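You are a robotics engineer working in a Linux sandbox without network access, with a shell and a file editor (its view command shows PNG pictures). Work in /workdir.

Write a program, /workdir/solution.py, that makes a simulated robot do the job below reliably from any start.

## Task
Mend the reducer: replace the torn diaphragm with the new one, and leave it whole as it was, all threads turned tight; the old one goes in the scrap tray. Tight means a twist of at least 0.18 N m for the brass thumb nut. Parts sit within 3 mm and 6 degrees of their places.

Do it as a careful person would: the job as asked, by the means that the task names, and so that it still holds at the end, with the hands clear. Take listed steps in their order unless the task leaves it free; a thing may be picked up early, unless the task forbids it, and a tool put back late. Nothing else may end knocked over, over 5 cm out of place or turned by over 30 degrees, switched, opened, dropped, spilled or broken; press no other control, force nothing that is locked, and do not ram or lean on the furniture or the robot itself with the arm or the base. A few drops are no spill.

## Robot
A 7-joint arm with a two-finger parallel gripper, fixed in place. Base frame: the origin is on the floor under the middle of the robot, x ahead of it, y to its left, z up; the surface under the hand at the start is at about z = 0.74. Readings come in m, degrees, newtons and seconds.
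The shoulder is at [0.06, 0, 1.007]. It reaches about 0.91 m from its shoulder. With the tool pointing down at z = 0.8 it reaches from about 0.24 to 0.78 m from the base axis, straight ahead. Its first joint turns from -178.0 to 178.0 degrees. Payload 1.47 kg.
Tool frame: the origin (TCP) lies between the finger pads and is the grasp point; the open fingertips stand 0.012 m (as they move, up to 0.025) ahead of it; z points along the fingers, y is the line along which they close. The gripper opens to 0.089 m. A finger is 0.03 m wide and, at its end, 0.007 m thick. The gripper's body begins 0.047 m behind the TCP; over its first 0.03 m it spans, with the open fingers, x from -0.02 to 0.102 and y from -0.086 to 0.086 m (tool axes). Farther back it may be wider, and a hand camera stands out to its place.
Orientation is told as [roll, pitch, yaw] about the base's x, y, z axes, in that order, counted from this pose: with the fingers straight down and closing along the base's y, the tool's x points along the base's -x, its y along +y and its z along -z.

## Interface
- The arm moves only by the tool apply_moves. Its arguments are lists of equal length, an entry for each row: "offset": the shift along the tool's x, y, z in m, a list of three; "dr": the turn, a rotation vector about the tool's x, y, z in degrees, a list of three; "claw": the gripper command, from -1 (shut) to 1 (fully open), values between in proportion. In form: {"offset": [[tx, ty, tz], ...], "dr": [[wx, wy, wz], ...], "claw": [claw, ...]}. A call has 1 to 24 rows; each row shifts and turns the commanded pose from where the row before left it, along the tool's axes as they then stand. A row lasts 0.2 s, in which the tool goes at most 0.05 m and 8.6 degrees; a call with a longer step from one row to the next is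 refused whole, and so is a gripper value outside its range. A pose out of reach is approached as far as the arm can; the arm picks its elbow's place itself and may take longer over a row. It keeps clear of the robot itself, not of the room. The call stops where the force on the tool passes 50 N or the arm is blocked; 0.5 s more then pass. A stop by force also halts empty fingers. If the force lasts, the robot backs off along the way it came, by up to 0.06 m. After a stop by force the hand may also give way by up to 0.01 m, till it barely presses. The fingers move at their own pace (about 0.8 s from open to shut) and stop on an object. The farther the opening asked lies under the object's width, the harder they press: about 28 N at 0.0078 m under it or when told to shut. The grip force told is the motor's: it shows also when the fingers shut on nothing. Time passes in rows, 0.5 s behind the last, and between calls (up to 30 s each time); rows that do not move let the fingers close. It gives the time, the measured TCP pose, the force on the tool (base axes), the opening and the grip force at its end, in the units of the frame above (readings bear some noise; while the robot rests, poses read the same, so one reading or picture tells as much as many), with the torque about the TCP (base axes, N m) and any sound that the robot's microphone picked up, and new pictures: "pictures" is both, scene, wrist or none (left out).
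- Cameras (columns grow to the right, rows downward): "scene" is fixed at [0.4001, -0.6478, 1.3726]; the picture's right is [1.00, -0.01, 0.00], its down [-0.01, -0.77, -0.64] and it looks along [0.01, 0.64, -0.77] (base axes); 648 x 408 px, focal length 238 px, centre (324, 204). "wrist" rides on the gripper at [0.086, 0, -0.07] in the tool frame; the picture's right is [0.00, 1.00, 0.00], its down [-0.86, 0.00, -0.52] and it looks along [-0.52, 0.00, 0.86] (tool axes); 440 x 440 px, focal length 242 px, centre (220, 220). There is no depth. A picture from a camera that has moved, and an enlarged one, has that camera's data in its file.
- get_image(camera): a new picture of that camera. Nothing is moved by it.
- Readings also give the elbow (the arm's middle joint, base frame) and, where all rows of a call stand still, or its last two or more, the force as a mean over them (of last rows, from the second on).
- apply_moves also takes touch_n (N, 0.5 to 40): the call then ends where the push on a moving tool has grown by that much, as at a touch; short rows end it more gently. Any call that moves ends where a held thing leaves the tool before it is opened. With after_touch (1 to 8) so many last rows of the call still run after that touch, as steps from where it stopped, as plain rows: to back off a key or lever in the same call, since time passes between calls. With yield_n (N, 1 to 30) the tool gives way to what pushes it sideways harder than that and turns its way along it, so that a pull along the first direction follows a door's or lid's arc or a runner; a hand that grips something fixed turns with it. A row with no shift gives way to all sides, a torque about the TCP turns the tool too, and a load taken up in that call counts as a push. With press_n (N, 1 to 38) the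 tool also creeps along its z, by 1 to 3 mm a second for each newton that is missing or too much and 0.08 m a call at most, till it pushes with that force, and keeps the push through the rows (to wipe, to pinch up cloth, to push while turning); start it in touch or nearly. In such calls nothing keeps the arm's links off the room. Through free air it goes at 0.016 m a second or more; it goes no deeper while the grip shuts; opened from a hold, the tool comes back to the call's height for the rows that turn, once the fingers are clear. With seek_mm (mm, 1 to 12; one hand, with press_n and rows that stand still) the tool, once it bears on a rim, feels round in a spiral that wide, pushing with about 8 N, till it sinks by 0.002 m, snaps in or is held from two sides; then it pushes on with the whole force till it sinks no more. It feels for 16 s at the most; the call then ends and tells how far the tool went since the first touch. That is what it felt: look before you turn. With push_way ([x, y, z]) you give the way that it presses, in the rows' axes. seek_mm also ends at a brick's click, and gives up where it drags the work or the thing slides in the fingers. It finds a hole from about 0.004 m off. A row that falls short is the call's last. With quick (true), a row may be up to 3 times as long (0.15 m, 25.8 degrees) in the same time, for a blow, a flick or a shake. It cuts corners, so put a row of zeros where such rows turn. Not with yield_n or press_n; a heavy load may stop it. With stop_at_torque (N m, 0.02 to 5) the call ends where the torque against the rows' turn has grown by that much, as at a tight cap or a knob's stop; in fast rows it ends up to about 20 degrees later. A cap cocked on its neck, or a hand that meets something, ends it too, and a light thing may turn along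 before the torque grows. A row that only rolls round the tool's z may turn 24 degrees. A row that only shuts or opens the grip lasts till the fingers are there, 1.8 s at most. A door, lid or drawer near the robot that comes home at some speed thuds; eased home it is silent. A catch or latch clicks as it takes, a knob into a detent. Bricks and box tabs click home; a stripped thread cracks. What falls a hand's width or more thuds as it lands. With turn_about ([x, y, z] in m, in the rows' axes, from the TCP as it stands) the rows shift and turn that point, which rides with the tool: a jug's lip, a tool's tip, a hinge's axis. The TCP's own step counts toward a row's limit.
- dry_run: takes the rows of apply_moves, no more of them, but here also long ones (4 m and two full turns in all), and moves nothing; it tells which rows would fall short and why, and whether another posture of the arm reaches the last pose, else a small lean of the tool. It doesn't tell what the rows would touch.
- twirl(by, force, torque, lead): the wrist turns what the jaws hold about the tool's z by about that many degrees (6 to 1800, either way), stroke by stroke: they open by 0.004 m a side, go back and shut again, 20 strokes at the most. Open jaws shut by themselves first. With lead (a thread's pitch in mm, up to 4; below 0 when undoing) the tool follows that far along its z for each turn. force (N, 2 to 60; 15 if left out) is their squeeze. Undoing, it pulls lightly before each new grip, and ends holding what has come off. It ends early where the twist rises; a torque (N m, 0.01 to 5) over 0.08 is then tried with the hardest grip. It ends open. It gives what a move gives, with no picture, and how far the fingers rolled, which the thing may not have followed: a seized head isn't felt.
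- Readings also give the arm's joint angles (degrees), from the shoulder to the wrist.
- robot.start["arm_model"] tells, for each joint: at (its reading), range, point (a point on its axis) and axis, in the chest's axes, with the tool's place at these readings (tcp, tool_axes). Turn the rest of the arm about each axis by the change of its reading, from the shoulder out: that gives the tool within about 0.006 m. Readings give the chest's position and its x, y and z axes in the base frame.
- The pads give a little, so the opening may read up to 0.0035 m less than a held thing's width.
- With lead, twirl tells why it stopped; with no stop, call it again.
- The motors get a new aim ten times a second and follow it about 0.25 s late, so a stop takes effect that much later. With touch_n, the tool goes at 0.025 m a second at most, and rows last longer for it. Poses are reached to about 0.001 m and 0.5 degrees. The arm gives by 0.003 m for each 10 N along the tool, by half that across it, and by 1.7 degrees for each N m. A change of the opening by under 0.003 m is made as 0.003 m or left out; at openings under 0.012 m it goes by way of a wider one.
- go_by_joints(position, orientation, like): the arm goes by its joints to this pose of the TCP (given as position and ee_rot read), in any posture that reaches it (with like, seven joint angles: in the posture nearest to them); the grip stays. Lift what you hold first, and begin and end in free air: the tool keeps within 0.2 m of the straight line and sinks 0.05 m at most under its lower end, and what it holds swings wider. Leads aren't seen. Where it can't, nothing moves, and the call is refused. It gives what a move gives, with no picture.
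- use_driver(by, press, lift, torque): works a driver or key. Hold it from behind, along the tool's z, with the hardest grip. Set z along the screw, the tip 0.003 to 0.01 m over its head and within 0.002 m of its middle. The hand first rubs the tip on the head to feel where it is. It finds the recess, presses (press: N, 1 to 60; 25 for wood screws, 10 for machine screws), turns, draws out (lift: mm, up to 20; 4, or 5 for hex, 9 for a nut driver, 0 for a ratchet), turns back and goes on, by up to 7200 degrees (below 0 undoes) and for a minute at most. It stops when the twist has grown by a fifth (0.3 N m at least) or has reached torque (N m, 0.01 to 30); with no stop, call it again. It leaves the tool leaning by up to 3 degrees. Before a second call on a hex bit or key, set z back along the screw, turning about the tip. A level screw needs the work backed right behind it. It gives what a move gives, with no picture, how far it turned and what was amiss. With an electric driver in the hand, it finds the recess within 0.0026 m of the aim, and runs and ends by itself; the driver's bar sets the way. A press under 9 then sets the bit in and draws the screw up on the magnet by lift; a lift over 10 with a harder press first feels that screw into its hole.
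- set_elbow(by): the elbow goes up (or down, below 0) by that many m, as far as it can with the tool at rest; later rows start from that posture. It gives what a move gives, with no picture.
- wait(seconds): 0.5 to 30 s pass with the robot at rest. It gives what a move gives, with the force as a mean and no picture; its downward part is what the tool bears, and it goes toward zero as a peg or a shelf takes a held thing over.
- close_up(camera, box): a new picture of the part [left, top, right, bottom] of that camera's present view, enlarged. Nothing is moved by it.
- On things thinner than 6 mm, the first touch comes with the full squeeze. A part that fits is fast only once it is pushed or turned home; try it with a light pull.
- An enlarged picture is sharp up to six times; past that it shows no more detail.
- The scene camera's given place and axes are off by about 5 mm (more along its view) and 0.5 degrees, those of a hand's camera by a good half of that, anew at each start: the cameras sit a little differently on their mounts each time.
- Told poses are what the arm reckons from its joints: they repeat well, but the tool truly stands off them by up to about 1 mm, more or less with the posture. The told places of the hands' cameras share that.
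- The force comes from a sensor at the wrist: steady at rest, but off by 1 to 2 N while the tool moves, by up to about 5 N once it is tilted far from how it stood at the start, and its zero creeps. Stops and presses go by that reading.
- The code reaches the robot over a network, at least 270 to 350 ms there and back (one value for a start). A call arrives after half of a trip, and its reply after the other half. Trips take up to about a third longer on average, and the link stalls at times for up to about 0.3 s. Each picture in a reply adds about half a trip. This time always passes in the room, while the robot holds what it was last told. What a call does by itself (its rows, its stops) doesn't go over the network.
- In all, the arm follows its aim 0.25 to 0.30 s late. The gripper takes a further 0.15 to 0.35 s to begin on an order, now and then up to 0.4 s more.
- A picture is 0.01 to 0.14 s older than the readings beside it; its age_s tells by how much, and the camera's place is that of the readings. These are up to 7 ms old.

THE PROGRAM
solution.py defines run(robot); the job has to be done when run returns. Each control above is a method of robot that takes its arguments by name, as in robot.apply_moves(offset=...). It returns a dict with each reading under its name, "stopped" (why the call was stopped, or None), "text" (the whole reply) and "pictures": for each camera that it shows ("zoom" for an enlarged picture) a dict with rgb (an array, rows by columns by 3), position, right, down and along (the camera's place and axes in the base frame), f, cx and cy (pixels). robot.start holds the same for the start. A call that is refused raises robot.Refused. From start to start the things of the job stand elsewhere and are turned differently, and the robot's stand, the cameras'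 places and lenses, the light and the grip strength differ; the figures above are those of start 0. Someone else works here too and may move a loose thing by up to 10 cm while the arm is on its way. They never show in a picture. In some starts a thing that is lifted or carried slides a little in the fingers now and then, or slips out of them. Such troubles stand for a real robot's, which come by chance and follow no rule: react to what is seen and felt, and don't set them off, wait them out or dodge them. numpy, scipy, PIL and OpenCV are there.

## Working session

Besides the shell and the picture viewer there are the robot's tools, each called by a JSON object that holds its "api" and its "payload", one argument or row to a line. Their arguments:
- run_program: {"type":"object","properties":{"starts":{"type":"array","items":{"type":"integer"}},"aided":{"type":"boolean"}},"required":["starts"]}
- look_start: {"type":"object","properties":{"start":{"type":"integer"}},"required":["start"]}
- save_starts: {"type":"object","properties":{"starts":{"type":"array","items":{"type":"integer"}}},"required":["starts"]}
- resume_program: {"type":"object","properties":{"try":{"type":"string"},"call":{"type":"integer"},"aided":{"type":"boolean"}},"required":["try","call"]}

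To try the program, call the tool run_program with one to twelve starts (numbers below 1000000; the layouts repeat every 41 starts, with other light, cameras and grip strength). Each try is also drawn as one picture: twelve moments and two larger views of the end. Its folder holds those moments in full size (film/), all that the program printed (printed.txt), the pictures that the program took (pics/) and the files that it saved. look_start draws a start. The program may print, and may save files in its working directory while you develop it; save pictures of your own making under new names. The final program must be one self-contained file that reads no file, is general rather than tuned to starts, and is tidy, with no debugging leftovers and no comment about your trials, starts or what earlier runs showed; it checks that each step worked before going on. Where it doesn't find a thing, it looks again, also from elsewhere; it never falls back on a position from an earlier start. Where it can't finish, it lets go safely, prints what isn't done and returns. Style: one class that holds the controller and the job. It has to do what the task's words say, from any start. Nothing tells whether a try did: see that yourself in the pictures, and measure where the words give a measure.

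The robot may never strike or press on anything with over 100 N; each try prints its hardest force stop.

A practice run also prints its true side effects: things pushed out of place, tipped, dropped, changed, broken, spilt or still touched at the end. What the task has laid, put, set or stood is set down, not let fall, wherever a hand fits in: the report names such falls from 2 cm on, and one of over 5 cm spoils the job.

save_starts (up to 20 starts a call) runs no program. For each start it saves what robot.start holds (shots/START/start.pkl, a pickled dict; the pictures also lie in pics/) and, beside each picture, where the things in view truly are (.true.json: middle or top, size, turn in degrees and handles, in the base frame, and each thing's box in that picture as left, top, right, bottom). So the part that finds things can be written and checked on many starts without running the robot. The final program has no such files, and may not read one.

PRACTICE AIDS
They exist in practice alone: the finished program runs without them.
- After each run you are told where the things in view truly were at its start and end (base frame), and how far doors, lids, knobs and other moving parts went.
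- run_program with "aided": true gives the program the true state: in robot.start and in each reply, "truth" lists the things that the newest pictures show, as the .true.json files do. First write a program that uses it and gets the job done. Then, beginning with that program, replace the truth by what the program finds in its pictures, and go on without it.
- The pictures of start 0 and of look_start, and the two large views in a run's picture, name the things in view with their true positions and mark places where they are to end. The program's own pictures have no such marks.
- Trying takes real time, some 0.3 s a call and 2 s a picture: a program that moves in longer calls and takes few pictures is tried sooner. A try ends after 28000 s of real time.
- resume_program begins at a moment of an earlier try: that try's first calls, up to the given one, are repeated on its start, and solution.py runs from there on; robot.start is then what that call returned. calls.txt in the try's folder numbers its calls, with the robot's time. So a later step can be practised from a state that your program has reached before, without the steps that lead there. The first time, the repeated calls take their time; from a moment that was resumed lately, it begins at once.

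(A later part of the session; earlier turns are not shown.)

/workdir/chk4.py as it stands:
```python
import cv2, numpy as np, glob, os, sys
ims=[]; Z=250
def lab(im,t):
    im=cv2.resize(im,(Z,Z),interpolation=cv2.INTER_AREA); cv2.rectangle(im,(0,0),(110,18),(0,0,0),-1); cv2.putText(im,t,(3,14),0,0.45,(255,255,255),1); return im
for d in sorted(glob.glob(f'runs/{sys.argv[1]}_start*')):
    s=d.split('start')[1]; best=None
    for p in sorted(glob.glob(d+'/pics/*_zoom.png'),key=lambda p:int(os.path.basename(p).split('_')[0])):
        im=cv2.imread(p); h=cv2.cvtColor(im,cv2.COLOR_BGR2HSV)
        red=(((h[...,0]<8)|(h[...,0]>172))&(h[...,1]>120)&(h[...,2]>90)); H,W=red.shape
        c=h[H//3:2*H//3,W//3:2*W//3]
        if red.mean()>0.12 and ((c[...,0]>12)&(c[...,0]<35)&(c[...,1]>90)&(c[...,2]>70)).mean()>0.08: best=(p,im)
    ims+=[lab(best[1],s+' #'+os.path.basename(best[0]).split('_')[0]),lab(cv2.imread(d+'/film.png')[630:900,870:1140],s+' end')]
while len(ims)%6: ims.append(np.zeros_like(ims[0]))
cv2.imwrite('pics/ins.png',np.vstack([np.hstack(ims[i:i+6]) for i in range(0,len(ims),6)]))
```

```bash
cd /workdir && sed -n 1,620p solution.py
```

```text
"""Replace the torn diaphragm of a gas reducer.

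The reducer is a stack on three studs: diaphragm, spring seat, spring, cover and three thumb
nuts. The stack is taken apart onto the bench, the old diaphragm is laid in the scrap tray, and
the stack is built up again on the new one. Every part is located by fitting its outline to
pictures of the wrist camera: before it is gripped, in the hand, and after it is put in place.

Poses are 4 x 4 matrices in the base frame. A part's origin is the middle of its underside.
Lengths are in metres, angles in degrees.
"""
from contextlib import suppress
from itertools import combinations, product
from types import SimpleNamespace as Record

import cv2
import numpy as np
from scipy.ndimage import binary_fill_holes, grey_closing
from scipy.optimize import least_squares
from scipy.spatial.distance import cdist
from scipy.spatial.transform import Rotation

UP = np.array([0.0, 0.0, 1.0])
NOMINAL_BENCH = 0.74
USUAL_BRIGHTNESS = 148

# The gripper and the arm.
FULL_OPENING = 0.0887
TIP_AHEAD = 0.025
PAD_HALF_WIDTH = 0.015
FINGER_PLAY = 0.009
NUT_PLAY = 0.0065
SOFT_GRIP = 0.0115  # The opening that just holds the new diaphragm by its pin.
WRIST_BEHIND = 0.247
WRIST_ASIDE = 0.076
WRIST_REACH = (0.19, 0.635)
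SPARE_REACH = 0.01  # Kept in reserve to make up for a part that sits askew in the fingers.
STRAIGHT_ELBOW = 23
MOST_TURN = 135
LEAST_LEAN, MOST_LEAN = -32, 57
SIDE_GIVE = 0.0002
CLEARANCE = 0.01
PALM = list(product(np.linspace(-0.02, 0.102, 9), np.linspace(-0.086, 0.086, 11), [-0.047]))
WRIST = [*product([-0.058], (-0.03, 0, 0.03), np.linspace(-0.085, -0.19, 6)),
         *product([-0.11], (-0.05, 0, 0.05), (-0.22, -0.25))]

# The reducer. Heights are counted from the bench.
STUD_CIRCLE = 0.06
STUDS = [(STUD_CIRCLE * np.cos(a), STUD_CIRCLE * np.sin(a)) for a in np.radians([0, 120, 240])]
FLANGE_HEIGHT = 0.058
STUD_HEIGHT = 0.072
COVER_HEIGHT = 0.060
NUT_HEIGHT = 0.065
REDUCER_HEIGHT = 0.115
PITCH = 0.001
SNUG_TORQUE = 0.12
TIGHT_TORQUE = 0.21
AIMED_TORQUE = 0.28
PLATE_SIDE = 0.17
TRAY_SIDE = 0.165
TRAY_FLOOR = 0.004
TRAY_HEIGHT = 0.035
TRAY_SLIDE = 0.025
MOST_TRAY_SHIFT = 0.04
MAP_CELL = 0.005

# The parts. Solids are upright cylinders (x, y, radius, bottom, top) whose edges show in pictures;
# bulk is more of them that only hide things and take up room. Bores are the rims of holes (x, y,
# radius, height). With blot, brass counts as one solid patch and only silhouettes are fitted. The
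# fingers squeeze a band of the given width round the height "band", their tips reaching down to
# "tips". A part looks the same when turned by its period (0: round). It counts as found when the
# share "sure" of its outline lies on edges in two pictures.
SHAPES = {
    "nut": Record(
        solids=[(0, 0, 0.0127, 0.012, 0.025), (0, 0, 0.0105, 0.0, 0.003), (0, 0, 0.0068, 0.003, 0.012)],
        bulk=[],
        bores=[(0, 0, 0.0031, 0.025)],
        radius=0.013, height=0.025, width=0.026, band=0.0185, tips=0.008,
        period=0, blot=False, topples=True, sure=0.62),
    "cover": Record(
        solids=[(0, 0, 0.046, 0.0, 0.005), (0, 0, 0.024, 0.005, 0.043)]
        + [(x, y, 0.0115, 0.0, 0.005) for x, y in STUDS],
        bulk=[(0, 0, 0.008, 0.043, 0.055)],
        bores=[(x, y, 0.0036, 0.005) for x, y in STUDS],
        radius=0.072, height=0.055, width=0.048, band=0.03, tips=0.017,
        period=120, blot=False, topples=False, sure=0.45),
    "spring": Record(
        solids=[(0, 0, 0.0138, 0.001, 0.029)],
        bulk=[],
        bores=[],
        radius=0.014, height=0.03, width=0.028, band=0.018, tips=0.007,
        period=0, blot=True, topples=True, sure=0.33),
    "seat": Record(
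        solids=[(0, 0, 0.0185, 0.0, 0.009)],
        bulk=[(0, 0, 0.0105, 0.009, 0.015)],
        bores=[(0, 0, 0.0074, 0.015)],
        radius=0.0185, height=0.015, width=0.037, band=0.005, tips=0.0018,
        period=0, blot=False, topples=True, sure=0.55),
    "seat with spring": Record(
        solids=[(0, 0, 0.0185, 0.0, 0.009), (0, 0, 0.0138, 0.01, 0.038)],
        bulk=[],
        bores=[],
        radius=0.0185, height=0.039, width=0.037, band=0.005, tips=0.0018,
        period=0, blot=True, topples=False, sure=0.6),
    "diaphragm": Record(
        solids=[(0, 0, 0.046, 0.0, 0.002), (0, 0, 0.019, 0.002, 0.003), (0, 0, 0.007, 0.003, 0.0215)]
        + [(x, y, 0.0115, 0.0, 0.002) for x, y in STUDS],
        bulk=[],
        bores=[(x, y, 0.0036, 0.002) for x, y in STUDS],
        radius=0.072, height=0.022, width=0.014, band=0.013, tips=0.0045,
        period=120, blot=False, topples=False, sure=0.42),
}
TOPPLED = 45  # A part that is tilted more than this has fallen over.

# The room that the reducer's body (plate, flange, posts, studs, fittings) and the tray take up. The
# tray is gripped by a wall, whose width here includes the doubt about its place.
SQUARE = [point for step in np.linspace(-0.5, 0.5, 21) for side in (-0.5, 0.5)
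          for point in ((step, side), (side, step))]
BODY = Record(
    solids=[(0, 0, PLATE_SIDE / 2, 0.0, 0.01), (0, 0, 0.048, 0.0, FLANGE_HEIGHT)]
    + [(x, y, radius, 0.0, top) for x, y in STUDS for radius, top in ((0.012, FLANGE_HEIGHT), (0.003, STUD_HEIGHT))]
    + [(-out * x, -out * y, 0.016, 0.0, 0.045) for x, y in STUDS for out in (0.9, 1.2)],
    bulk=[(x * (PLATE_SIDE - 0.03), y * (PLATE_SIDE - 0.03), 0.015, 0.0, 0.01) for x, y in SQUARE])
TRAY = Record(
    solids=[(0, 0, TRAY_SIDE / 2, -TRAY_FLOOR, 0.0)],
    bulk=[(x * TRAY_SIDE, y * TRAY_SIDE, 0.005, 0.0, TRAY_HEIGHT - TRAY_FLOOR) for x, y in SQUARE],
    width=0.012, band=0.024, tips=0.016)

# How far a fitted pose may stray from its guess: three shifts and three turns.
STANDING = (0.003, 0.003, 0.002, 0.01, 0.01, 4)
LOOSE = (0.003, 0.003, 0.003, 4, 4, 4)
TUMBLED = (0.005, 0.005, 0.008, 12, 12, 12)
PINCHED = (0.0015, 0.001, 0.0005, 0.5, 3, 3)

# The share of a fitted outline that must lie on edges for a single picture to be trusted.
LEAST_SHARE = 0.38

# Shifts to try in turn where a part does not go onto its pin.
FEELERS = [0.0009 * np.array([x, y, 0]) for x, y in
           ((0, 0), (1, 0), (-1, 0), (0, 1), (0, -1), (2, 0), (-2, 0), (1, 1.5), (-1, -1.5), (-1, 1.5), (1, -1.5))]


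class Trouble(Exception):
    """A step of the job could not be done."""


class Setback(Trouble):
    """A step went wrong in a way that another attempt may mend."""


class ReducerJob:
    """The controller and the job."""

    def __init__(self, robot):
        self.robot = robot
        self.claw = 1.0
        self.tool = self.joints = self.opening = self.force = self.moment = None
        self.note(robot.start)
        self.shoulder = np.add(robot.start["chest position"], robot.start["arm_model"]["point"][1])

        picture = robot.start["pictures"]["wrist"]
        camera = self.pose(picture["position"])
        camera[:3, :3] = np.transpose([picture["right"], picture["down"], picture["along"]])
        self.camera_in_tool = np.linalg.inv(self.tool) @ camera
        self.mount = np.zeros(7)
        self.white_balance = np.ones(3, np.float32)

        self.bench = NOMINAL_BENCH
        self.base = self.tray = self.ground = self.bare = self.room = None
        self.tray_shift = np.zeros(3)
        self.parts = []
        self.scrap = self.held = self.in_hand = None

    # ---------------------------------------------------------------- geometry

    @staticmethod
    def altered(record, **changes):
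        return Record(**{**vars(record), **changes})

    @staticmethod
    def pose(position=(0, 0, 0), turn=(0, 0, 0)):
        """The pose with this position and rotation vector."""
        result = np.eye(4)
        result[:3, :3] = Rotation.from_rotvec(turn, degrees=True).as_matrix()
        result[:3, 3] = position
        return result

    @staticmethod
    def apply(pose, points):
        return np.asarray(points) @ pose[:3, :3].T + pose[:3, 3]

    @staticmethod
    def bearing(vector):
        return float(np.degrees(np.arctan2(vector[1], vector[0])))

    @staticmethod
    def wrap(angle, period=360.0):
        return (angle + period / 2) % period - period / 2

    @staticmethod
    def tilt(pose):
        return float(np.degrees(np.arccos(np.clip(pose[2, 2], -1, 1))))

    @staticmethod
    def turn_between(a, b):
        """The rotation vector that turns one direction into another."""
        axis = np.cross(a, b)
        return axis / (np.linalg.norm(axis) + 1e-12) * np.degrees(np.arctan2(np.linalg.norm(axis), np.dot(a, b)))

    @staticmethod
    def gap(a, b):
        """The level distance between two points."""
        return float(np.hypot(a[0] - b[0], a[1] - b[1]))

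    @staticmethod
    def gaps(points, point):
        return np.linalg.norm(points[..., :2] - point[:2], axis=-1)

    @staticmethod
    def circle(count):
        angles = np.linspace(0, 2 * np.pi, count, endpoint=False)
        return np.column_stack([np.cos(angles), np.sin(angles), np.zeros(count)])

    def raised(self, pose, height):
        return self.pose(UP * height) @ pose

    def turned(self, pose, centre, turn):
        """The pose turned about a point by this rotation vector."""
        return self.pose(centre, turn) @ self.pose(-centre) @ pose

    def upright(self, pose, turn=0.0):
        """The pose without its tilt, turned about the vertical."""
        return self.pose(pose[:3, 3], UP * (self.bearing(pose[:3, 0]) + turn))

    def slid(self, pose, eye, rise):
        """The pose raised along its line of sight."""
        ray = eye - pose[:3, 3]
        return self.pose(ray * rise / ray[2]) @ pose

    def cylinders(self, shape, pose):
        """Upright cylinders (x, y, radius, bottom, top) that enclose a shape in this pose."""
        x, y, radius, bottom, top = np.transpose(shape.solids + shape.bulk)
        x, y, z = self.apply(pose, np.column_stack([x, y, (bottom + top) / 2])).T
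        half, slant = (top - bottom) / 2, np.hypot(*pose[:2, 2])
        rise = half * abs(pose[2, 2]) + radius * slant
        return np.column_stack([x, y, np.hypot(radius, half * slant), z - rise, z + rise])

    # ---------------------------------------------------------------- the arm

    def outward(self, point):
        return self.bearing(np.asarray(point) - self.shoulder)

    def hand(self, position, heading, lean=0.0):
        """A tool pose: the camera's side towards heading, the fingers leaning that way from straight down."""
        return self.pose(position, UP * heading) @ self.pose(turn=(0, -lean, 0)) @ np.diag([1.0, -1.0, -1.0, 1.0])

    def heading(self, tool):
        """The tool's heading, taken within half a turn of the outward direction."""
        outward = self.outward(tool[:3, 3])
        return outward + self.wrap(self.bearing(tool[:3, 1]) + 90 - outward)

    @staticmethod
    def lean(tool):
        return float(np.degrees(np.arcsin(tool[2, 0])))

    def reaches(self, tool, stretch=0.0):
        x, y, z = self.apply(np.linalg.inv(tool), self.shoulder)
        return WRIST_REACH[0] <= np.hypot(np.hypot(x, y) - WRIST_ASIDE, z + WRIST_BEHIND) <= WRIST_REACH[1] + stretch

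    def reachable(self, tool):
        """The pose, leaned outward about the fingertips if the arm would have to stretch too far for it."""
        tips = self.apply(tool, UP * TIP_AHEAD)
        axis = self.pose(turn=UP * self.outward(tips))[:3, 1]
        leaned = (self.turned(tool, tips, -axis * more) for more in range(30))
        return next((pose for pose in leaned if self.reaches(pose, SPARE_REACH)), tool)

    def note(self, reply):
        """Take over the readings of a reply."""
        self.tool = self.pose(reply["position"])
        self.tool[:3, :3] = Rotation.from_euler("xyz", reply["ee_rot"], degrees=True).as_matrix() * (-1, 1, -1)
        self.opening = reply["width"]
        self.force = np.array(reply.get("mean force") or reply["ft_force"])
        self.moment = np.array(reply["moment"])
        self.joints = reply["joint angles"]

    def follow(self, path, **options):
        """Move through these poses, one for each row. Tells whether the end was reached."""
        steps = [np.linalg.inv(a) @ b for a, b in zip([self.tool] + path, path)]
        for first in range(0, len(steps), 24):
            rows = steps[first:first + 24]
            reply = self.robot.apply_moves(
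                offset=[row[:3, 3].round(6).tolist() for row in rows],
                dr=[Rotation.from_matrix(row[:3, :3]).as_rotvec(degrees=True).round(4).tolist() for row in rows],
                claw=[self.claw] * len(rows), **options)
            self.note(reply)
            self.check_load(reply["stopped"])
            if reply["stopped"] or "out of reach" in reply["text"]:
                return False
        return True

    def check_load(self, stopped):
        """Raise a Setback if the held part has left the fingers or is caught on something."""
        if self.held and ("left the tool" in (stopped or "") or self.opening < self.held.shape.width - 0.006):
            self.lose_load()
        if self.held and np.linalg.norm(self.force) > 25:
            name = self.held.name
            self.release()
            raise Setback(f"the {name} is caught")

    def lose_load(self):
        """Give the held part up for lost. Whatever the fingers have shut on instead is set down."""
        part, self.held = self.held, None
        part.pose, part.astray = self.tool @ self.in_hand, True
        self.note(self.robot.wait(seconds=2))
        if self.opening > part.grip_opening + 0.003:
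            self.move(self.raised(self.tool, self.bench - self.tool[2, 3]), 0.002, touch_n=3)
        self.set_opening(self.opening + FINGER_PLAY)
        raise Setback(f"the {part.name} slipped out of the fingers")

    def line(self, start, goal, step, turn=8.0):
        """The poses on the straight way from start to goal; the wrist never rolls through its limit."""
        first, last = self.heading(start), self.heading(goal)
        unturned = [self.pose(turn=-UP * angle)[:3, :3] @ end[:3, :3] for angle, end in ((first, start), (last, goal))]
        tip = Rotation.from_matrix(unturned[1] @ unturned[0].T).as_rotvec(degrees=True)
        shift = goal[:3, 3] - start[:3, 3]
        swing = np.hypot(abs(last - first) + abs(tip[2]), np.hypot(tip[0], tip[1]))
        count = int(max(np.linalg.norm(shift) / step, swing / turn)) + 1
        path = []
        for share in np.arange(1, count + 1) / count:
            pose = self.pose(start[:3, 3] + share * shift, UP * (first + share * (last - first)))
            pose[:3, :3] = pose[:3, :3] @ self.pose(turn=share * tip)[:3, :3] @ unturned[0]
            path.append(pose)
        return path

    def chain(self, stops, step, turn):
        return [tool for a, b in zip(stops, stops[1:]) for tool in self.line(a, b, step, turn)]

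    def move(self, goal, step=0.02, rest=False, **options):
        """Go straight to goal; with rest, stand there for a steady reading of the force.

        The arm makes no turn finer than half a degree, so such a turn is left out.
< truncated lines 341-353 >
...                                           like=[self.outward(tool[:3, 3]), 0, 0, 90, 0, 80, 0]))
        except self.robot.Refused:
            self.move(tool)

    def overhead(self, tool):
        """The pose, raised till fingers and load pass over the reducer."""
        lowest = self.apply(tool, [(x, 0, TIP_AHEAD) for x in (-PAD_HALF_WIDTH, PAD_HALF_WIDTH)])[:, 2].min()
        if self.held:
            rim = self.circle(8) * self.held.shape.radius
            lowest = min(lowest, self.apply(tool @ self.in_hand, rim)[:, 2].min())
        return self.raised(tool, max(0.0, self.bench + REDUCER_HEIGHT + 0.012 - lowest))

    def travel(self, goal, opening=None):
        """Go up, across and down to goal; once they are up, empty fingers take this opening."""
        top, across = self.overhead(self.tool), self.overhead(goal)
        free = top[2, 3] < self.tool[2, 3] + 0.003 or self.move(top, 0.015)
        if opening is not None:
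            self.claw = self.claw_for(opening)
        if not self.held and (free and abs(self.joints[2]) > 35 or self.joints[3] < STRAIGHT_ELBOW):
            self.move(self.raised(top, 0.04))
            self.take_posture(self.tool)
        free = free and self.move(across, 0.025 if self.held else 0.035)
        if not (free and (across[2, 3] == goal[2, 3] or self.move(goal, 0.01, touch_n=6))):
            raise Setback("the arm was stopped on its way")

    @staticmethod
    def claw_for(opening):
        return float(np.clip(2 * opening / FULL_OPENING - 1, -1, 1))

    def set_opening(self, opening):
        self.claw = self.claw_for(opening)
        self.follow([self.tool])

    def feel(self):
        """The steady force on the tool."""
        self.follow([self.tool] * 2)
        return self.force

    def vantage(self, point, distance, heading=None, lean=20.0):
        """A tool pose from which the wrist camera sees point, clear of the fingers and their load."""
        aside = np.radians(5 if self.held else 23)
        ahead = self.camera_in_tool[:3, 3] + distance * np.array([-np.sin(aside), 0, np.cos(aside)])
        heading = self.outward(point) if heading is None else heading
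        tools = [self.overhead(self.hand(point, heading, lean + more) @ self.pose(-ahead))
                 for more in sorted(range(-24, 46, 3), key=abs)]
        return next(filter(self.reaches, tools), tools[0])

    # ---------------------------------------------------------------- room for the hand

    @staticmethod
    def finger_boxes(opening):
        """Boxes in the tool frame, as pairs of corners, that enclose the fingers."""
        inner = opening / 2 + 0.0004
        tip = np.interp(opening, [0.03, 0.045, 0.06, FULL_OPENING], [0.025, 0.024, 0.0215, 0.0125])
        sections = ((0.016, inner + 0.008, tip - 0.06, tip + 0.001), (0.016, inner + 0.014, tip - 0.06, tip - 0.015),
                    (0.016, inner + 0.024, tip - 0.075, tip - 0.042), (0.02, 0.09, -0.1, tip - 0.064))
        return [((-x, side * inner, back), (x, side * outer, front))
                for x, outer, back, front in sections for side in (-1, 1)]

    def intrusions(self, tool, part, margin, loaded=True):
        """How deep points of the hand round a part, and of its load, reach into things grown sideways by margin."""
        boxes = self.finger_boxes(part.shape.width)
        if not loaded:
            boxes += self.finger_boxes(part.shape.width + FINGER_PLAY)
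        points = [(x, y, b[2]) for a, b in boxes
                  for x in np.linspace(a[0], b[0], 5) for y in np.linspace(a[1], b[1], 3)]
        probes = np.insert(self.apply(tool, points + PALM + WRIST), 2, 0.0, axis=1)
        if loaded:
            probes = np.vstack([probes, self.cylinders(part.shape, tool @ self.in_hand)[:, :4]])
        things = [(BODY, self.base), (TRAY, self.tray)]
        things += [(other.shape, other.pose) for other in self.parts if other is not part]
        things = np.vstack([self.cylinders(shape, pose) for shape, pose in things if pose is not None])
        near = cdist(probes[:, :2], things[:, :2]) < probes[:, 2:3] + things[:, 2] + margin
        return np.where(near, things[:, 4], self.bench).max(axis=1) - probes[:, 3]

    def within_reach(self, tool):
        """Whether the arm can come down to this pose from above."""
        turn = abs(self.heading(tool) - self.outward(tool[:3, 3]))
        return (turn <= MOST_TURN and self.lean(tool) < MOST_LEAN + 1
                and self.reaches(tool) and self.reaches(self.raised(self.overhead(tool), 0.01)))

    def strain(self, tool, part):
        """How ill a tool pose at a part suits, for things in the way and for the turn of the wrist."""
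        if not self.within_reach(tool):
            return np.inf
        turn = abs(self.heading(tool) - self.outward(tool[:3, 3]))
        return np.maximum(self.intrusions(tool, part, 0.002, loaded=False) - 0.001, 0).sum() / 0.002 + turn / 90

    def hover(self, tool):
        """The pose at the height where hand and load just pass over what is under them."""
        load = self.cylinders(self.held.shape, tool @ self.in_hand)
        cells = np.clip((load[:, :2] - self.ground[0, 0, :2]) / MAP_CELL + 0.5, 0, len(self.room) - 1).astype(int)
        cluttered = np.any(self.room[cells[:, 1], cells[:, 0]] < load[:, 2] + CLEARANCE)
        over_clutter = self.bench + 0.02 * cluttered - load[:, 3].min()
        return self.raised(tool, max(self.intrusions(tool, self.held, CLEARANCE).max(), over_clutter) + CLEARANCE)

    def off_tray(self, point):
        """How far a point lies outside the nearest wall of the tray, and that wall's outward direction."""
        outward = max(self.circle(4) @ self.tray[:3, :3].T, key=(point - self.tray[:3, 3]).dot)
        return (point - self.tray[:3, 3]) @ outward - TRAY_SIDE / 2, outward

    def lowest_way(self, goal):
        """The path to goal, straight or round the reducer, on which the held part would fall least far."""
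        def exposure(stops):
            tools = [self.hover(tool) for tool in self.chain(stops, 0.01, 180)]
            return sum(((tool @ self.in_hand)[2, 3] - self.bench) ** 3 + (not self.reaches(tool)) for tool in tools)

        level = self.raised(goal, self.tool[2, 3] - goal[2, 3])
        straight = self.line(self.tool, level, 0.01)
        halfway = straight[len(straight) // 2]
        detours = [[self.tool, self.pose((point - halfway[:3, 3]) * (1, 1, 0)) @ halfway, level]
                   for point in self.apply(self.base, 0.12 * self.circle(24))]
        stops = min([[self.tool, level]] + detours, key=lambda stops: exposure(stops) * (1 + 0.15 * len(stops)))
        tools = np.array([self.hover(self.reachable(tool)) for tool in [self.tool] + self.chain(stops, 0.005, 2.6)])
        tools[:, 2, 3] = grey_closing(tools[:, 2, 3], 13, mode="nearest")
        path = self.chain([self.tool, *tools], 0.0051, 2.7)
        return path[2:-1:3] + path[-1:]

    def carry(self, goal):
        if not (self.follow(self.lowest_way(goal), touch_n=8) and self.move(goal, 0.005, touch_n=6)):
            raise Setback("the arm was stopped on its way")

    # ---------------------------------------------------------------- pictures

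    def make_view(self, picture, on_hand=True):
        """A picture with its camera, corrected for the camera's true seat and colour cast."""
        axes = np.array([picture["right"], picture["down"], picture["along"]], float)
        view = Record(
            rgb=cv2.GaussianBlur(np.asarray(picture["rgb"], np.float32), (0, 0), 0.9),
            told=(np.array(picture["position"], float), axes, picture["f"]),
            centre=np.array([picture["cx"], picture["cy"]]) - 0.5,
            tool=self.tool if on_hand else None, opening=self.opening,
            load=self.held and (self.held.shape, self.tool @ self.in_hand))
        self.seat_camera(view, self.mount if on_hand else np.zeros(7))
        if on_hand:
            view.rgb *= self.white_balance
        return view

    @staticmethod
    def seat_camera(view, mount):
        """Apply the camera's errors to a view: a shift, a turn and a change of focal length."""
        eye, axes, f = view.told
        view.eye = eye + axes.T @ mount[:3]
        view.axes = Rotation.from_rotvec(mount[3:6]).as_matrix() @ axes
        view.f = f * (1 + mount[6])

    def look(self, point=None, radius=0.0):
        """A wrist picture: the whole view, or enlarged to this radius round a point."""
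        if point is not None:
            whole, camera = self.robot.start["pictures"]["wrist"], self.tool @ self.camera_in_tool
            lens = Record(told=(camera[:3, 3], camera[:3, :3].T, whole["f"]), centre=(whole["cx"], whole["cy"]))
            self.seat_camera(lens, self.mount)
            size = len(whole["rgb"])
            half = int(max(size / 12 + 1, radius * lens.f / max(0.03, (point - lens.eye) @ lens.axes[2])))
            if half < 0.45 * size:
                x, y = (int(c) for c in np.clip(self.project(lens, point), half, size - half))
                reply = self.robot.close_up(camera="wrist", box=[x - half, y - half, x + half, y + half])
                return self.make_view(reply["pictures"]["zoom"])
        return self.make_view(self.robot.get_image(camera="wrist")["pictures"]["wrist"])

    @staticmethod
    def project(view, points):
        seen = (np.asarray(points) - view.eye) @ view.axes.T
        return view.centre + view.f * seen[..., :2] / np.maximum(seen[..., 2:], 1e-3)

    @staticmethod
    def sample(image, pixels):
        """Image values at a two-dimensional array of pixel positions."""
        pixels = np.asarray(pixels, np.float32)
        return cv2.remap(image, pixels[..., 0], pixels[..., 1], cv2.INTER_LINEAR,
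                         borderMode=cv2.BORDER_REPLICATE)

    def in_sight(self, view, points, shape=None):
        """Which points (of this shape) are in the picture and not hidden by the gripper or its load."""
        pixels = self.project(view, points)
        seen = np.all((pixels > 2) & (pixels < np.array(view.rgb.shape[1::-1]) - 3), axis=-1)
        if view.tool is None:
            return seen
        if view.load and view.load[0] is not shape:
            to_load = np.linalg.inv(view.load[1])
            seen &= ~self.hidden(view.load[0], self.apply(to_load, points), self.apply(to_load, view.eye), 0.0015)
        to_tool = np.linalg.inv(view.tool)
        eye = self.apply(to_tool, view.eye)
        rays = self.apply(to_tool, points) - eye + 1e-9
        for corner, opposite in self.finger_boxes(view.opening) + [((-0.05, -0.2, -0.2), (0.042, 0.2, -0.058))]:
            a, b = (np.array(corner) - eye) / rays, (np.array(opposite) - eye) / rays
            enter, leave = np.minimum(a, b).max(axis=-1), np.maximum(a, b).min(axis=-1)
            seen &= ~((enter < leave) & (enter < 1) & (leave > 0))
        return seen

    @staticmethod
    def tint(rgb, colour, bench=USUAL_BRIGHTNESS):
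        """How well each pixel has this colour, from 0 to 1; bench is the bench's brightness."""
        r, g, b = np.moveaxis(rgb + 6, -1, 0)
        warm, yellow = (r - g) / (r + g), (g - b) / (g + b)
        light = rgb.mean(axis=-1) / bench

        def ramp(value, low, high):
            return np.clip((value - low) / (high - low), 0, 1)

        grey = ramp(np.hypot(warm, yellow), 0.2, 0.12)
        return {
            "brass": lambda: ramp(yellow, 0.1, 0.24) * ramp(warm, -0.02, 0.02) * ramp(warm - yellow, 0.05, -0.05),
            "red": lambda: ramp(warm, 0.2, 0.36) * ramp(yellow, 0.3, 0.2),
            "brown": lambda: ramp(warm, 0.06, 0.12) * ramp(warm, 0.36, 0.3) * ramp(yellow, 0.2, 0.12),
            "blue": lambda: ramp((b - r) / (b + r), 0.12, 0.24),
            "white": lambda: grey * ramp(light, 1.1, 1.3),
            "black": lambda: grey * ramp(light, 0.9, 0.72),
        }[colour]().astype(np.float32)

    @staticmethod
    def balance(colours):
        """The gains that turn the commonest of these colours grey."""
        level = np.log(colours + 1)
        return np.exp(np.median(level.mean(axis=1, keepdims=True) - level, axis=0))

    def plan_view(self, view, centre, half, cell):
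        """The picture laid out on the level plane through centre: points, colours, what is seen."""
        steps = np.arange(-round(half / cell), round(half / cell) + 1) * cell
        x, y = np.meshgrid(steps, steps)
        points = np.stack([x, y, np.zeros_like(x)], axis=-1) + centre
        return points, self.sample(view.rgb, self.project(view, points)), self.in_sight(view, points)

    @staticmethod
    def disc(size):
        return cv2.getStructuringElement(cv2.MORPH_ELLIPSE, (size, size))

    @staticmethod
    def ring_mean(values, seen, inner, outer):
        """The mean of the seen values in a ring (radii in cells) round each cell."""
        steps = np.arange(-int(outer), int(outer) + 1)
        distance = np.hypot(*np.meshgrid(steps, steps))
        ring = ((distance >= inner) & (distance <= outer)).astype(np.float32)
        total, count = (cv2.filter2D(np.float32(layer), -1, ring, borderType=cv2.BORDER_CONSTANT)
                        for layer in (values * seen, seen))
        return total / np.maximum(count, 0.6 * ring.sum())

    def spot_score(self, plan, seen, colours, radius):
        """How much each cell looks like the middle of a lone patch of these colours and this radius (in cells)."""
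        bench = np.median(plan[seen]) if seen.any() else USUAL_BRIGHTNESS
        patch = np.max([self.tint(plan, colour, bench) for colour in colours], axis=0)
        return self.ring_mean(patch, seen, 0.4 * radius, radius) - self.ring_mean(patch, seen, 1.6 * radius, 2 * radius)

    @staticmethod
    def peaks(score, points, least, spacing, count):
        """The best places of a score map, kept apart by spacing, as (score, point)."""
        score, found = score.copy(), []
        while len(found) < count and score.max() > least:
            best = np.unravel_index(score.argmax(), score.shape)
            found.append((float(score[best]), points[best]))
            score[np.linalg.norm(points - points[best], axis=-1) < spacing] = -np.inf
        return found

    # ---------------------------------------------------------------- outline fitting

    def outline(self, shape, pose, view):
        """The visible edge points of a shape and their tangents, in the shape's own frame."""
        eye = self.apply(np.linalg.inv(pose), view.eye)
        points, tangents = [], []

        def add_rim(x, y, radius, height, facing):
            outward = self.circle(int(np.clip(radius * 5000, 32, 110)))
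            rim = (x, y, height) + radius * outward
            keep = facing * np.sum((eye - rim) * outward, axis=1) >= 0
            if radius > 0.03 or x or y:
                for stud in np.array(STUDS) / STUD_CIRCLE:
                    along, across = rim[:, :2] @ stud, rim[:, :2] @ (-stud[1], stud[0])
                    keep &= ~((along > 0.04) & (along < 0.055) & (abs(across) < 0.0105))
```

{"api": "run_program", "payload": {
  "starts": [90226,94327,98428,102529,106630,110731,114832,118933,123035,127137,131238,135300]
}}

```text
start 90226: the program ran to its end; ended at 1491 s after 668 calls; force stops 0; side effects: none; picture: runs/047_start90226/film.png
truly, at the start (base frame, m): diaphragm middle [0.605, -0.284, 0.751], turned 44.0 degrees; reducer cover middle [0.476, -0.476, 0.827], turned -135.0 degrees; brass thumb nut middle [0.509, -0.509, 0.817], turned -135.0 degrees; brass thumb nut middle [0.482, -0.409, 0.817], turned -135.0 degrees; brass thumb nut middle [0.409, -0.482, 0.817], turned -135.0 degrees; scrap top [0.375, -0.668, 0.744], turned -120.0 degrees
truly, at the end (base frame, m): diaphragm middle [0.47, -0.455, 0.809], turned -15.0 degrees; reducer cover middle [0.476, -0.476, 0.827], turned -135.0 degrees; brass thumb nut middle [0.509, -0.509, 0.817], turned 61.0 degrees; brass thumb nut middle [0.482, -0.409, 0.817], turned 59.0 degrees; brass thumb nut middle [0.409, -0.482, 0.817], turned 56.0 degrees; torn diaphragm middle [0.376, -0.689, 0.755], turned -149.0 degrees; scrap top [0.375, -0.668, 0.744], turned -120.0 degrees; scrap tray middle [0.375, -0.668, 0.757], turned -120.0 degrees; reducer leaflet middle [0.662, -0.704, 0.873], turned -138.0 degrees
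The far thumb nut is tightened to 0.30 N m.
The left thumb nut is tightened to 0.29 N m.
The right thumb nut is tightened to 0.29 N m.
The diaphragm is replaced and the reducer is whole and tight.

start 94327: the program ran to its end; ended at 1544 s after 671 calls; force stops 0; side effects: none; picture: runs/047_start94327/film.png
truly, at the start (base frame, m): diaphragm middle [0.52, 0.345, 0.751], turned 134.0 degrees; reducer cover middle [0.673, 0.2, 0.827], turned -90.0 degrees; brass thumb nut middle [0.72, 0.2, 0.817], turned -90.0 degrees; brass thumb nut middle [0.63, 0.252, 0.817], turned -90.0 degrees; brass thumb nut middle [0.63, 0.148, 0.817], turned -90.0 degrees; torn diaphragm middle [0.673, 0.2, 0.809], turned -90.0 degrees; scrap top [0.755, -0.013, 0.744], turned -80.0 degrees
truly, at the end (base frame, m): diaphragm middle [0.654, 0.189, 0.809], turned 150.0 degrees; reducer cover middle [0.673, 0.2, 0.827], turned -90.0 degrees; brass thumb nut middle [0.72, 0.2, 0.817], turned 98.0 degrees; brass thumb nut middle [0.63, 0.252, 0.817], turned 105.0 degrees; brass thumb nut middle [0.63, 0.148, 0.817], turned 113.0 degrees; torn diaphragm middle [0.769, -0.028, 0.755], turned -107.0 degrees; scrap top [0.755, -0.013, 0.744], turned -80.0 degrees; scrap tray middle [0.755, -0.013, 0.757], turned -80.0 degrees; reducer leaflet middle [1.023, 0.135, 0.873], turned -84.0 degrees
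truly, parts that move: brown carton left top flap turns from 90 (shut) to 0 (open) degrees: 0 at the start, 0 to 0 on the way, 0 at the end; brown carton front top flap turns from 90 (shut) to 0 (open) degrees: 0 at the start, 0 to 0 on the way, 0 at the end
The far thumb nut is tightened to 0.29 N m.
The left thumb nut is tightened to 0.30 N m.
The right thumb nut is tightened to 0.31 N m.
The diaphragm is replaced and the reducer is whole and tight.

start 98428: the program ran to its end; ended at 1646 s after 727 calls; force stops 0; side effects: none; picture: runs/047_start98428/film.png
truly, at the start (base frame, m): diaphragm middle [0.644, 0.3, 0.751], turned 133.0 degrees; reducer cover middle [0.673, 0.05, 0.827], turned -90.0 degrees; brass thumb nut middle [0.72, 0.05, 0.817], turned -90.0 degrees; brass thumb nut middle [0.63, 0.102, 0.817], turned -90.0 degrees; brass thumb nut middle [0.63, -0.002, 0.817], turned -90.0 degrees; torn diaphragm middle [0.673, 0.05, 0.809], turned -90.0 degrees; scrap top [0.75, -0.171, 0.744], turned -86.0 degrees
truly, at the end (base frame, m): diaphragm middle [0.654, 0.039, 0.809], turned 150.0 degrees; reducer cover middle [0.673, 0.05, 0.827], turned -90.0 degrees; brass thumb nut middle [0.72, 0.05, 0.817], turned 145.0 degrees; brass thumb nut middle [0.63, 0.102, 0.817], turned 118.0 degrees; brass thumb nut middle [0.63, -0.002, 0.817], turned 110.0 degrees; torn diaphragm middle [0.761, -0.192, 0.755], turned -109.0 degrees; scrap top [0.751, -0.175, 0.744], turned -85.0 degrees; scrap tray middle [0.751, -0.175, 0.757], turned -85.0 degrees; reducer leaflet middle [0.968, 0.077, 0.873], turned -87.0 degrees; temperature sensor middle [0.64, 0.434, 0.765], turned -90.0 degrees
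truly, parts that move: brown carton back top flap turns from 90 (shut) to 0 (open) degrees: 0 at the start, 0 to 0 on the way, 0 at the end
Trying again: the far thumb nut slipped out of the fingers.
The far thumb nut is tightened to 0.31 N m.
The left thumb nut is tightened to 0.33 N m.
The right thumb nut is tightened to 0.30 N m.
The diaphragm is replaced and the reducer is whole and tight.

start 102529: the program ran to its end; ended at 1546 s after 695 calls; force stops 0; side effects: none; picture: runs/047_start102529/film.png
truly, at the start (base frame, m): diaphragm middle [0.587, 0.214, 0.751], turned 27.0 degrees; reducer cover middle [0.673, 0.05, 0.827], turned -90.0 degrees; brass thumb nut middle [0.72, 0.05, 0.817], turned -90.0 degrees; brass thumb nut middle [0.63, 0.102, 0.817], turned -90.0 degrees; brass thumb nut middle [0.63, -0.002, 0.817], turned -90.0 degrees; torn diaphragm middle [0.673, 0.05, 0.809], turned -90.0 degrees; scrap top [0.663, -0.154, 0.744], turned -104.0 degrees; scrap tray middle [0.663, -0.154, 0.757], turned -104.0 degrees
truly, at the end (base frame, m): diaphragm middle [0.654, 0.06, 0.809], turned 30.0 degrees; reducer cover middle [0.673, 0.049, 0.827], turned -90.0 degrees; brass thumb nut middle [0.72, 0.05, 0.817], turned 114.0 degrees; brass thumb nut middle [0.63, 0.102, 0.817], turned 111.0 degrees; brass thumb nut middle [0.63, -0.002, 0.817], turned 108.0 degrees; torn diaphragm middle [0.662, -0.158, 0.755], turned -111.0 degrees; scrap top [0.663, -0.154, 0.744], turned -104.0 degrees; scrap tray middle [0.663, -0.154, 0.757], turned -104.0 degrees; reducer leaflet middle [0.954, -0.016, 0.873], turned -89.0 degrees; temperature sensor middle [0.64, 0.434, 0.765], turned -90.0 degrees
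truly, parts that move: brown carton front top flap turns from 90 (shut) to 0 (open) degrees: 0 at the start, 0 to 0 on the way, 0 at the end
The far thumb nut is tightened to 0.29 N m.
The left thumb nut is tightened to 0.31 N m.
The right thumb nut is tightened to 0.29 N m.
The diaphragm is replaced and the reducer is whole and tight.

start 106630: the program ran to its end; ended at 1890 s after 814 calls; force stops 0; side effects: none; picture: runs/047_start106630/film.png
truly, at the start (base frame, m): diaphragm middle [0.728, 0.187, 0.751], turned 75.0 degrees; reducer cover middle [0.723, 0.0, 0.827], turned -90.0 degrees; brass thumb nut middle [0.77, 0.0, 0.817], turned -90.0 degrees; brass thumb nut middle [0.68, 0.052, 0.817], turned -90.0 degrees; brass thumb nut middle [0.68, -0.052, 0.817], turned -90.0 degrees; torn diaphragm middle [0.723, 0.0, 0.809], turned -90.0 degrees; scrap top [0.782, -0.224, 0.744], turned -92.0 degrees
truly, at the end (base frame, m): diaphragm middle [0.704, 0.011, 0.809], turned 30.0 degrees; reducer cover middle [0.723, 0.0, 0.827], turned -90.0 degrees; brass thumb nut middle [0.77, 0.0, 0.817], turned 6.0 degrees; brass thumb nut middle [0.68, 0.052, 0.817], turned 119.0 degrees; brass thumb nut middle [0.68, -0.052, 0.817], turned 104.0 degrees; torn diaphragm middle [0.786, -0.235, 0.755], turned -107.0 degrees; scrap top [0.782, -0.224, 0.744], turned -92.0 degrees; scrap tray middle [0.782, -0.224, 0.757], turned -92.0 degrees; reducer leaflet middle [1.032, 0.024, 0.873], turned -83.0 degrees; temperature sensor middle [0.69, 0.384, 0.765], turned -90.0 degrees
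truly, parts that move: brown carton front top flap turns from 90 (shut) to 0 (open) degrees: 0 at the start, 0 to 0 on the way, 0 at the end; brown carton left top flap turns from 90 (shut) to 0 (open) degrees: 0 at the start, 0 to 0 on the way, 0 at the end
Trying again: the cover slipped out of the fingers.
Trying again: the new diaphragm slipped out of the fingers.
The far thumb nut is tightened to 0.30 N m.
The left thumb nut is tightened to 0.29 N m.
The right thumb nut is tightened to 0.32 N m.
The diaphragm is replaced and the reducer is whole and tight.

start 110731: the program ran to its end; ended at 1501 s after 662 calls; force stops 0; side effects: none; picture: runs/047_start110731/film.png
truly, at the start (base frame, m): diaphragm middle [0.603, 0.34, 0.751], turned -66.0 degrees; reducer cover middle [0.673, 0.1, 0.827], turned -90.0 degrees; brass thumb nut middle [0.72, 0.1, 0.817], turned -90.0 degrees; brass thumb nut middle [0.63, 0.152, 0.817], turned -90.0 degrees; brass thumb nut middle [0.63, 0.048, 0.817], turned -90.0 degrees; scrap top [0.73, -0.111, 0.744], turned -87.0 degrees
truly, at the end (base frame, m): reducer cover middle [0.673, 0.099, 0.827], turned -90.0 degrees; brass thumb nut middle [0.72, 0.1, 0.817], turned 119.0 degrees; brass thumb nut middle [0.63, 0.152, 0.817], turned 112.0 degrees; brass thumb nut middle [0.63, 0.048, 0.817], turned 113.0 degrees; torn diaphragm middle [0.739, -0.125, 0.755], turned -110.0 degrees; scrap top [0.73, -0.111, 0.744], turned -87.0 degrees; scrap tray middle [0.73, -0.111, 0.757], turned -87.0 degrees; reducer leaflet middle [0.96, 0.138, 0.873], turned -86.0 degrees
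The far thumb nut is tightened to 0.30 N m.
The left thumb nut is tightened to 0.31 N m.
The right thumb nut is tightened to 0.31 N m.
The diaphragm is replaced and the reducer is whole and tight.

start 114832: the program ran to its end; ended at 1568 s after 683 calls; force stops 0; side effects: none; picture: runs/047_start114832/film.png
truly, at the start (base frame, m): diaphragm middle [0.762, 0.341, 0.751], turned 127.0 degrees; reducer cover middle [0.673, 0.15, 0.827], turned -90.0 degrees; brass thumb nut middle [0.72, 0.15, 0.817], turned -90.0 degrees; brass thumb nut middle [0.63, 0.202, 0.817], turned -90.0 degrees; brass thumb nut middle [0.63, 0.098, 0.817], turned -90.0 degrees; torn diaphragm middle [0.673, 0.15, 0.809], turned -90.0 degrees; scrap top [0.775, -0.049, 0.744], turned -99.0 degrees
truly, at the end (base frame, m): diaphragm middle [0.654, 0.139, 0.809], turned 150.0 degrees; reducer cover middle [0.672, 0.15, 0.827], turned -90.0 degrees; brass thumb nut middle [0.72, 0.15, 0.817], turned 116.0 degrees; brass thumb nut middle [0.63, 0.202, 0.817], turned 99.0 degrees; brass thumb nut middle [0.63, 0.098, 0.817], turned 116.0 degrees; torn diaphragm middle [0.776, -0.055, 0.755], turned -107.0 degrees; scrap top [0.775, -0.049, 0.744], turned -99.0 degrees; scrap tray middle [0.775, -0.049, 0.757], turned -99.0 degrees; reducer leaflet middle [1.006, 0.154, 0.873], turned -92.0 degrees
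Trying again: the new diaphragm slipped out of the fingers.
The far thumb nut is tightened to 0.28 N m.
The left thumb nut is tightened to 0.31 N m.
The right thumb nut is tightened to 0.31 N m.
The diaphragm is replaced and the reducer is whole and tight.

start 118933: the program ran to its end; ended at 1756 s after 753 calls; force stops 0; side effects: none; picture: runs/047_start118933/film.png
truly, at the start (base frame, m): diaphragm middle [0.464, 0.173, 0.751], turned 120.0 degrees; reducer cover middle [0.723, 0.2, 0.827], turned -90.0 degrees; brass thumb nut middle [0.77, 0.2, 0.817], turned -90.0 degrees; brass thumb nut middle [0.68, 0.252, 0.817], turned -90.0 degrees; brass thumb nut middle [0.68, 0.148, 0.817], turned -90.0 degrees; scrap top [0.765, 0.012, 0.744], turned -86.0 degrees
truly, at the end (base frame, m): diaphragm middle [0.704, 0.189, 0.809], turned 150.0 degrees; reducer cover middle [0.723, 0.2, 0.827], turned -90.0 degrees; brass thumb nut middle [0.77, 0.2, 0.817], turned -8.0 degrees; brass thumb nut middle [0.68, 0.252, 0.817], turned 102.0 degrees; brass thumb nut middle [0.68, 0.148, 0.817], turned 125.0 degrees; torn diaphragm middle [0.772, 0.0, 0.755], turned -104.0 degrees; scrap top [0.765, 0.012, 0.744], turned -86.0 degrees; scrap tray middle [0.765, 0.012, 0.757], turned -86.0 degrees; reducer leaflet middle [1.087, 0.109, 0.873], turned -81.0 degrees
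The far thumb nut is tightened to 0.30 N m.
The left thumb nut is tightened to 0.29 N m.
The right thumb nut is tightened to 0.32 N m.
The diaphragm is replaced and the reducer is whole and tight.

start 123035: the program ran to its end; ended at 1836 s after 775 calls; force stops 0; side effects: none; picture: runs/047_start123035/film.png
truly, at the start (base frame, m): diaphragm middle [0.515, 0.285, 0.751], turned 162.0 degrees; reducer cover middle [0.723, 0.2, 0.827], turned -90.0 degrees; brass thumb nut middle [0.77, 0.2, 0.817], turned -90.0 degrees; brass thumb nut middle [0.68, 0.252, 0.817], turned -90.0 degrees; brass thumb nut middle [0.68, 0.148, 0.817], turned -90.0 degrees; torn diaphragm middle [0.723, 0.2, 0.809], turned -90.0 degrees; scrap top [0.762, 0.002, 0.744], turned -84.0 degrees
truly, at the end (base frame, m): diaphragm middle [0.704, 0.189, 0.809], turned 150.0 degrees; reducer cover middle [0.723, 0.2, 0.827], turned -90.0 degrees; brass thumb nut middle [0.77, 0.2, 0.817], turned -8.0 degrees; brass thumb nut middle [0.68, 0.252, 0.817], turned 102.0 degrees; brass thumb nut middle [0.68, 0.148, 0.817], turned 115.0 degrees; torn diaphragm middle [0.772, -0.014, 0.755], turned -105.0 degrees; scrap top [0.762, 0.002, 0.744], turned -84.0 degrees; scrap tray middle [0.762, 0.002, 0.757], turned -84.0 degrees; reducer leaflet middle [1.047, 0.135, 0.873], turned -87.0 degrees
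The far thumb nut is tightened to 0.30 N m.
The left thumb nut is tightened to 0.29 N m.
The right thumb nut is tightened to 0.28 N m.
The diaphragm is replaced and the reducer is whole and tight.

start 127137: the program ran to its end; ended at 1739 s after 753 calls; force stops 0; side effects: none; picture: runs/047_start127137/film.png
truly, at the start (base frame, m): diaphragm middle [0.385, -0.574, 0.751], turned -9.0 degrees; reducer cover middle [0.2, -0.673, 0.827], turned -180.0 degrees; brass thumb nut middle [0.2, -0.72, 0.817], turned -180.0 degrees; brass thumb nut middle [0.252, -0.63, 0.817], turned -180.0 degrees; brass thumb nut middle [0.148, -0.63, 0.817], turned -180.0 degrees; scrap top [-0.003, -0.681, 0.744], turned -177.0 degrees
truly, at the end (base frame, m): diaphragm middle [0.211, -0.654, 0.809], turned -60.0 degrees; reducer cover middle [0.2, -0.673, 0.827], turned 180.0 degrees; brass thumb nut middle [0.2, -0.72, 0.817], turned -101.0 degrees; brass thumb nut middle [0.252, -0.63, 0.817], turned 17.0 degrees; brass thumb nut middle [0.148, -0.63, 0.817], turned 28.0 degrees; torn diaphragm middle [-0.017, -0.69, 0.755], turned 163.0 degrees; scrap top [-0.003, -0.681, 0.744], turned -177.0 degrees; scrap tray middle [-0.003, -0.681, 0.757], turned -177.0 degrees; reducer leaflet middle [0.185, -0.991, 0.873], turned 168.0 degrees
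truly, parts that move: brown carton left top flap turns from 90 (shut) to 0 (open) degrees: 0 at the start, 0 to 0 on the way, 0 at the end
The far thumb nut is tightened to 0.30 N m.
The left thumb nut is tightened to 0.32 N m.
The right thumb nut is tightened to 0.30 N m.
The diaphragm is replaced and the reducer is whole and tight.

start 131238: the program ran to its end; ended at 1595 s after 683 calls; force stops 1, the hardest at 50 N; side effects: none; picture: runs/047_start131238/film.png
truly, at the start (base frame, m): diaphragm middle [0.618, 0.323, 0.751], turned 89.0 degrees; reducer cover middle [0.673, 0.15, 0.827], turned -90.0 degrees; brass thumb nut middle [0.72, 0.15, 0.817], turned -90.0 degrees; brass thumb nut middle [0.63, 0.202, 0.817], turned -90.0 degrees; brass thumb nut middle [0.63, 0.098, 0.817], turned -90.0 degrees; torn diaphragm middle [0.673, 0.15, 0.809], turned -90.0 degrees; scrap top [0.67, -0.04, 0.744], turned -85.0 degrees
truly, at the end (base frame, m): diaphragm middle [0.653, 0.16, 0.809], turned 30.0 degrees; reducer cover middle [0.673, 0.15, 0.827], turned -90.0 degrees; brass thumb nut middle [0.72, 0.15, 0.817], turned 129.0 degrees; brass thumb nut middle [0.63, 0.202, 0.817], turned 106.0 degrees; brass thumb nut middle [0.63, 0.098, 0.817], turned 117.0 degrees; torn diaphragm middle [0.68, -0.055, 0.755], turned -107.0 degrees; scrap top [0.67, -0.04, 0.744], turned -85.0 degrees; scrap tray middle [0.67, -0.04, 0.757], turned -85.0 degrees; reducer leaflet middle [1.027, 0.133, 0.873], turned -86.0 degrees; temperature sensor middle [0.64, 0.534, 0.765], turned -90.0 degrees
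The far thumb nut is tightened to 0.28 N m.
The left thumb nut is tightened to 0.31 N m.
The right thumb nut is tightened to 0.33 N m.
The diaphragm is replaced and the reducer is whole and tight.

start 135300: the program ran to its end; ended at 1565 s after 678 calls; force stops 1, the hardest at 50 N; side effects: none; picture: runs/047_start135300/film.png
truly, at the start (base frame, m): diaphragm middle [0.589, -0.194, 0.751], turned -73.0 degrees; reducer cover middle [0.546, -0.405, 0.827], turned -135.0 degrees; brass thumb nut middle [0.58, -0.438, 0.817], turned -135.0 degrees; brass thumb nut middle [0.553, -0.338, 0.817], turned -135.0 degrees; brass thumb nut middle [0.479, -0.412, 0.817], turned -135.0 degrees; torn diaphragm middle [0.546, -0.405, 0.809], turned -135.0 degrees; scrap top [0.456, -0.61, 0.744], turned -144.0 degrees
truly, at the end (base frame, m): diaphragm middle [0.547, -0.406, 0.809], turned -135.0 degrees; reducer cover middle [0.547, -0.406, 0.827], turned -135.0 degrees; brass thumb nut middle [0.58, -0.438, 0.817], turned 28.0 degrees; brass thumb nut middle [0.553, -0.338, 0.817], turned 72.0 degrees; brass thumb nut middle [0.479, -0.412, 0.817], turned 62.0 degrees; torn diaphragm middle [0.452, -0.616, 0.755], turned -153.0 degrees; scrap top [0.456, -0.61, 0.744], turned -144.0 degrees; scrap tray middle [0.456, -0.61, 0.757], turned -144.0 degrees; reducer leaflet middle [0.761, -0.669, 0.873], turned -123.0 degrees; temperature sensor middle [0.795, -0.11, 0.765], turned -135.0 degrees
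The far thumb nut is tightened to 0.29 N m.
The left thumb nut is tightened to 0.34 N m.
The right thumb nut is tightened to 0.34 N m.
The diaphragm is replaced and the reducer is whole and tight.
```

```bash
cd /workdir && python3 chk4.py 047; ls runs/047_start131238 | head; for s in 131238 135300; do echo == $s; grep -n -i "force\b.*stop\|stopped.*50\|50 N\|passed" runs/047_start$s/calls.txt | head; done; head -5 runs/047_start131238/calls.txt
```

```text
calls.txt
film
film.png
pics
printed.txt
solution.py
== 131238
== 135300
1 4.0 s go_by_joints
2 6.2 s apply_moves
3 6.5 s get_image
4 7.2 s close_up
5 8.7 s apply_moves
```

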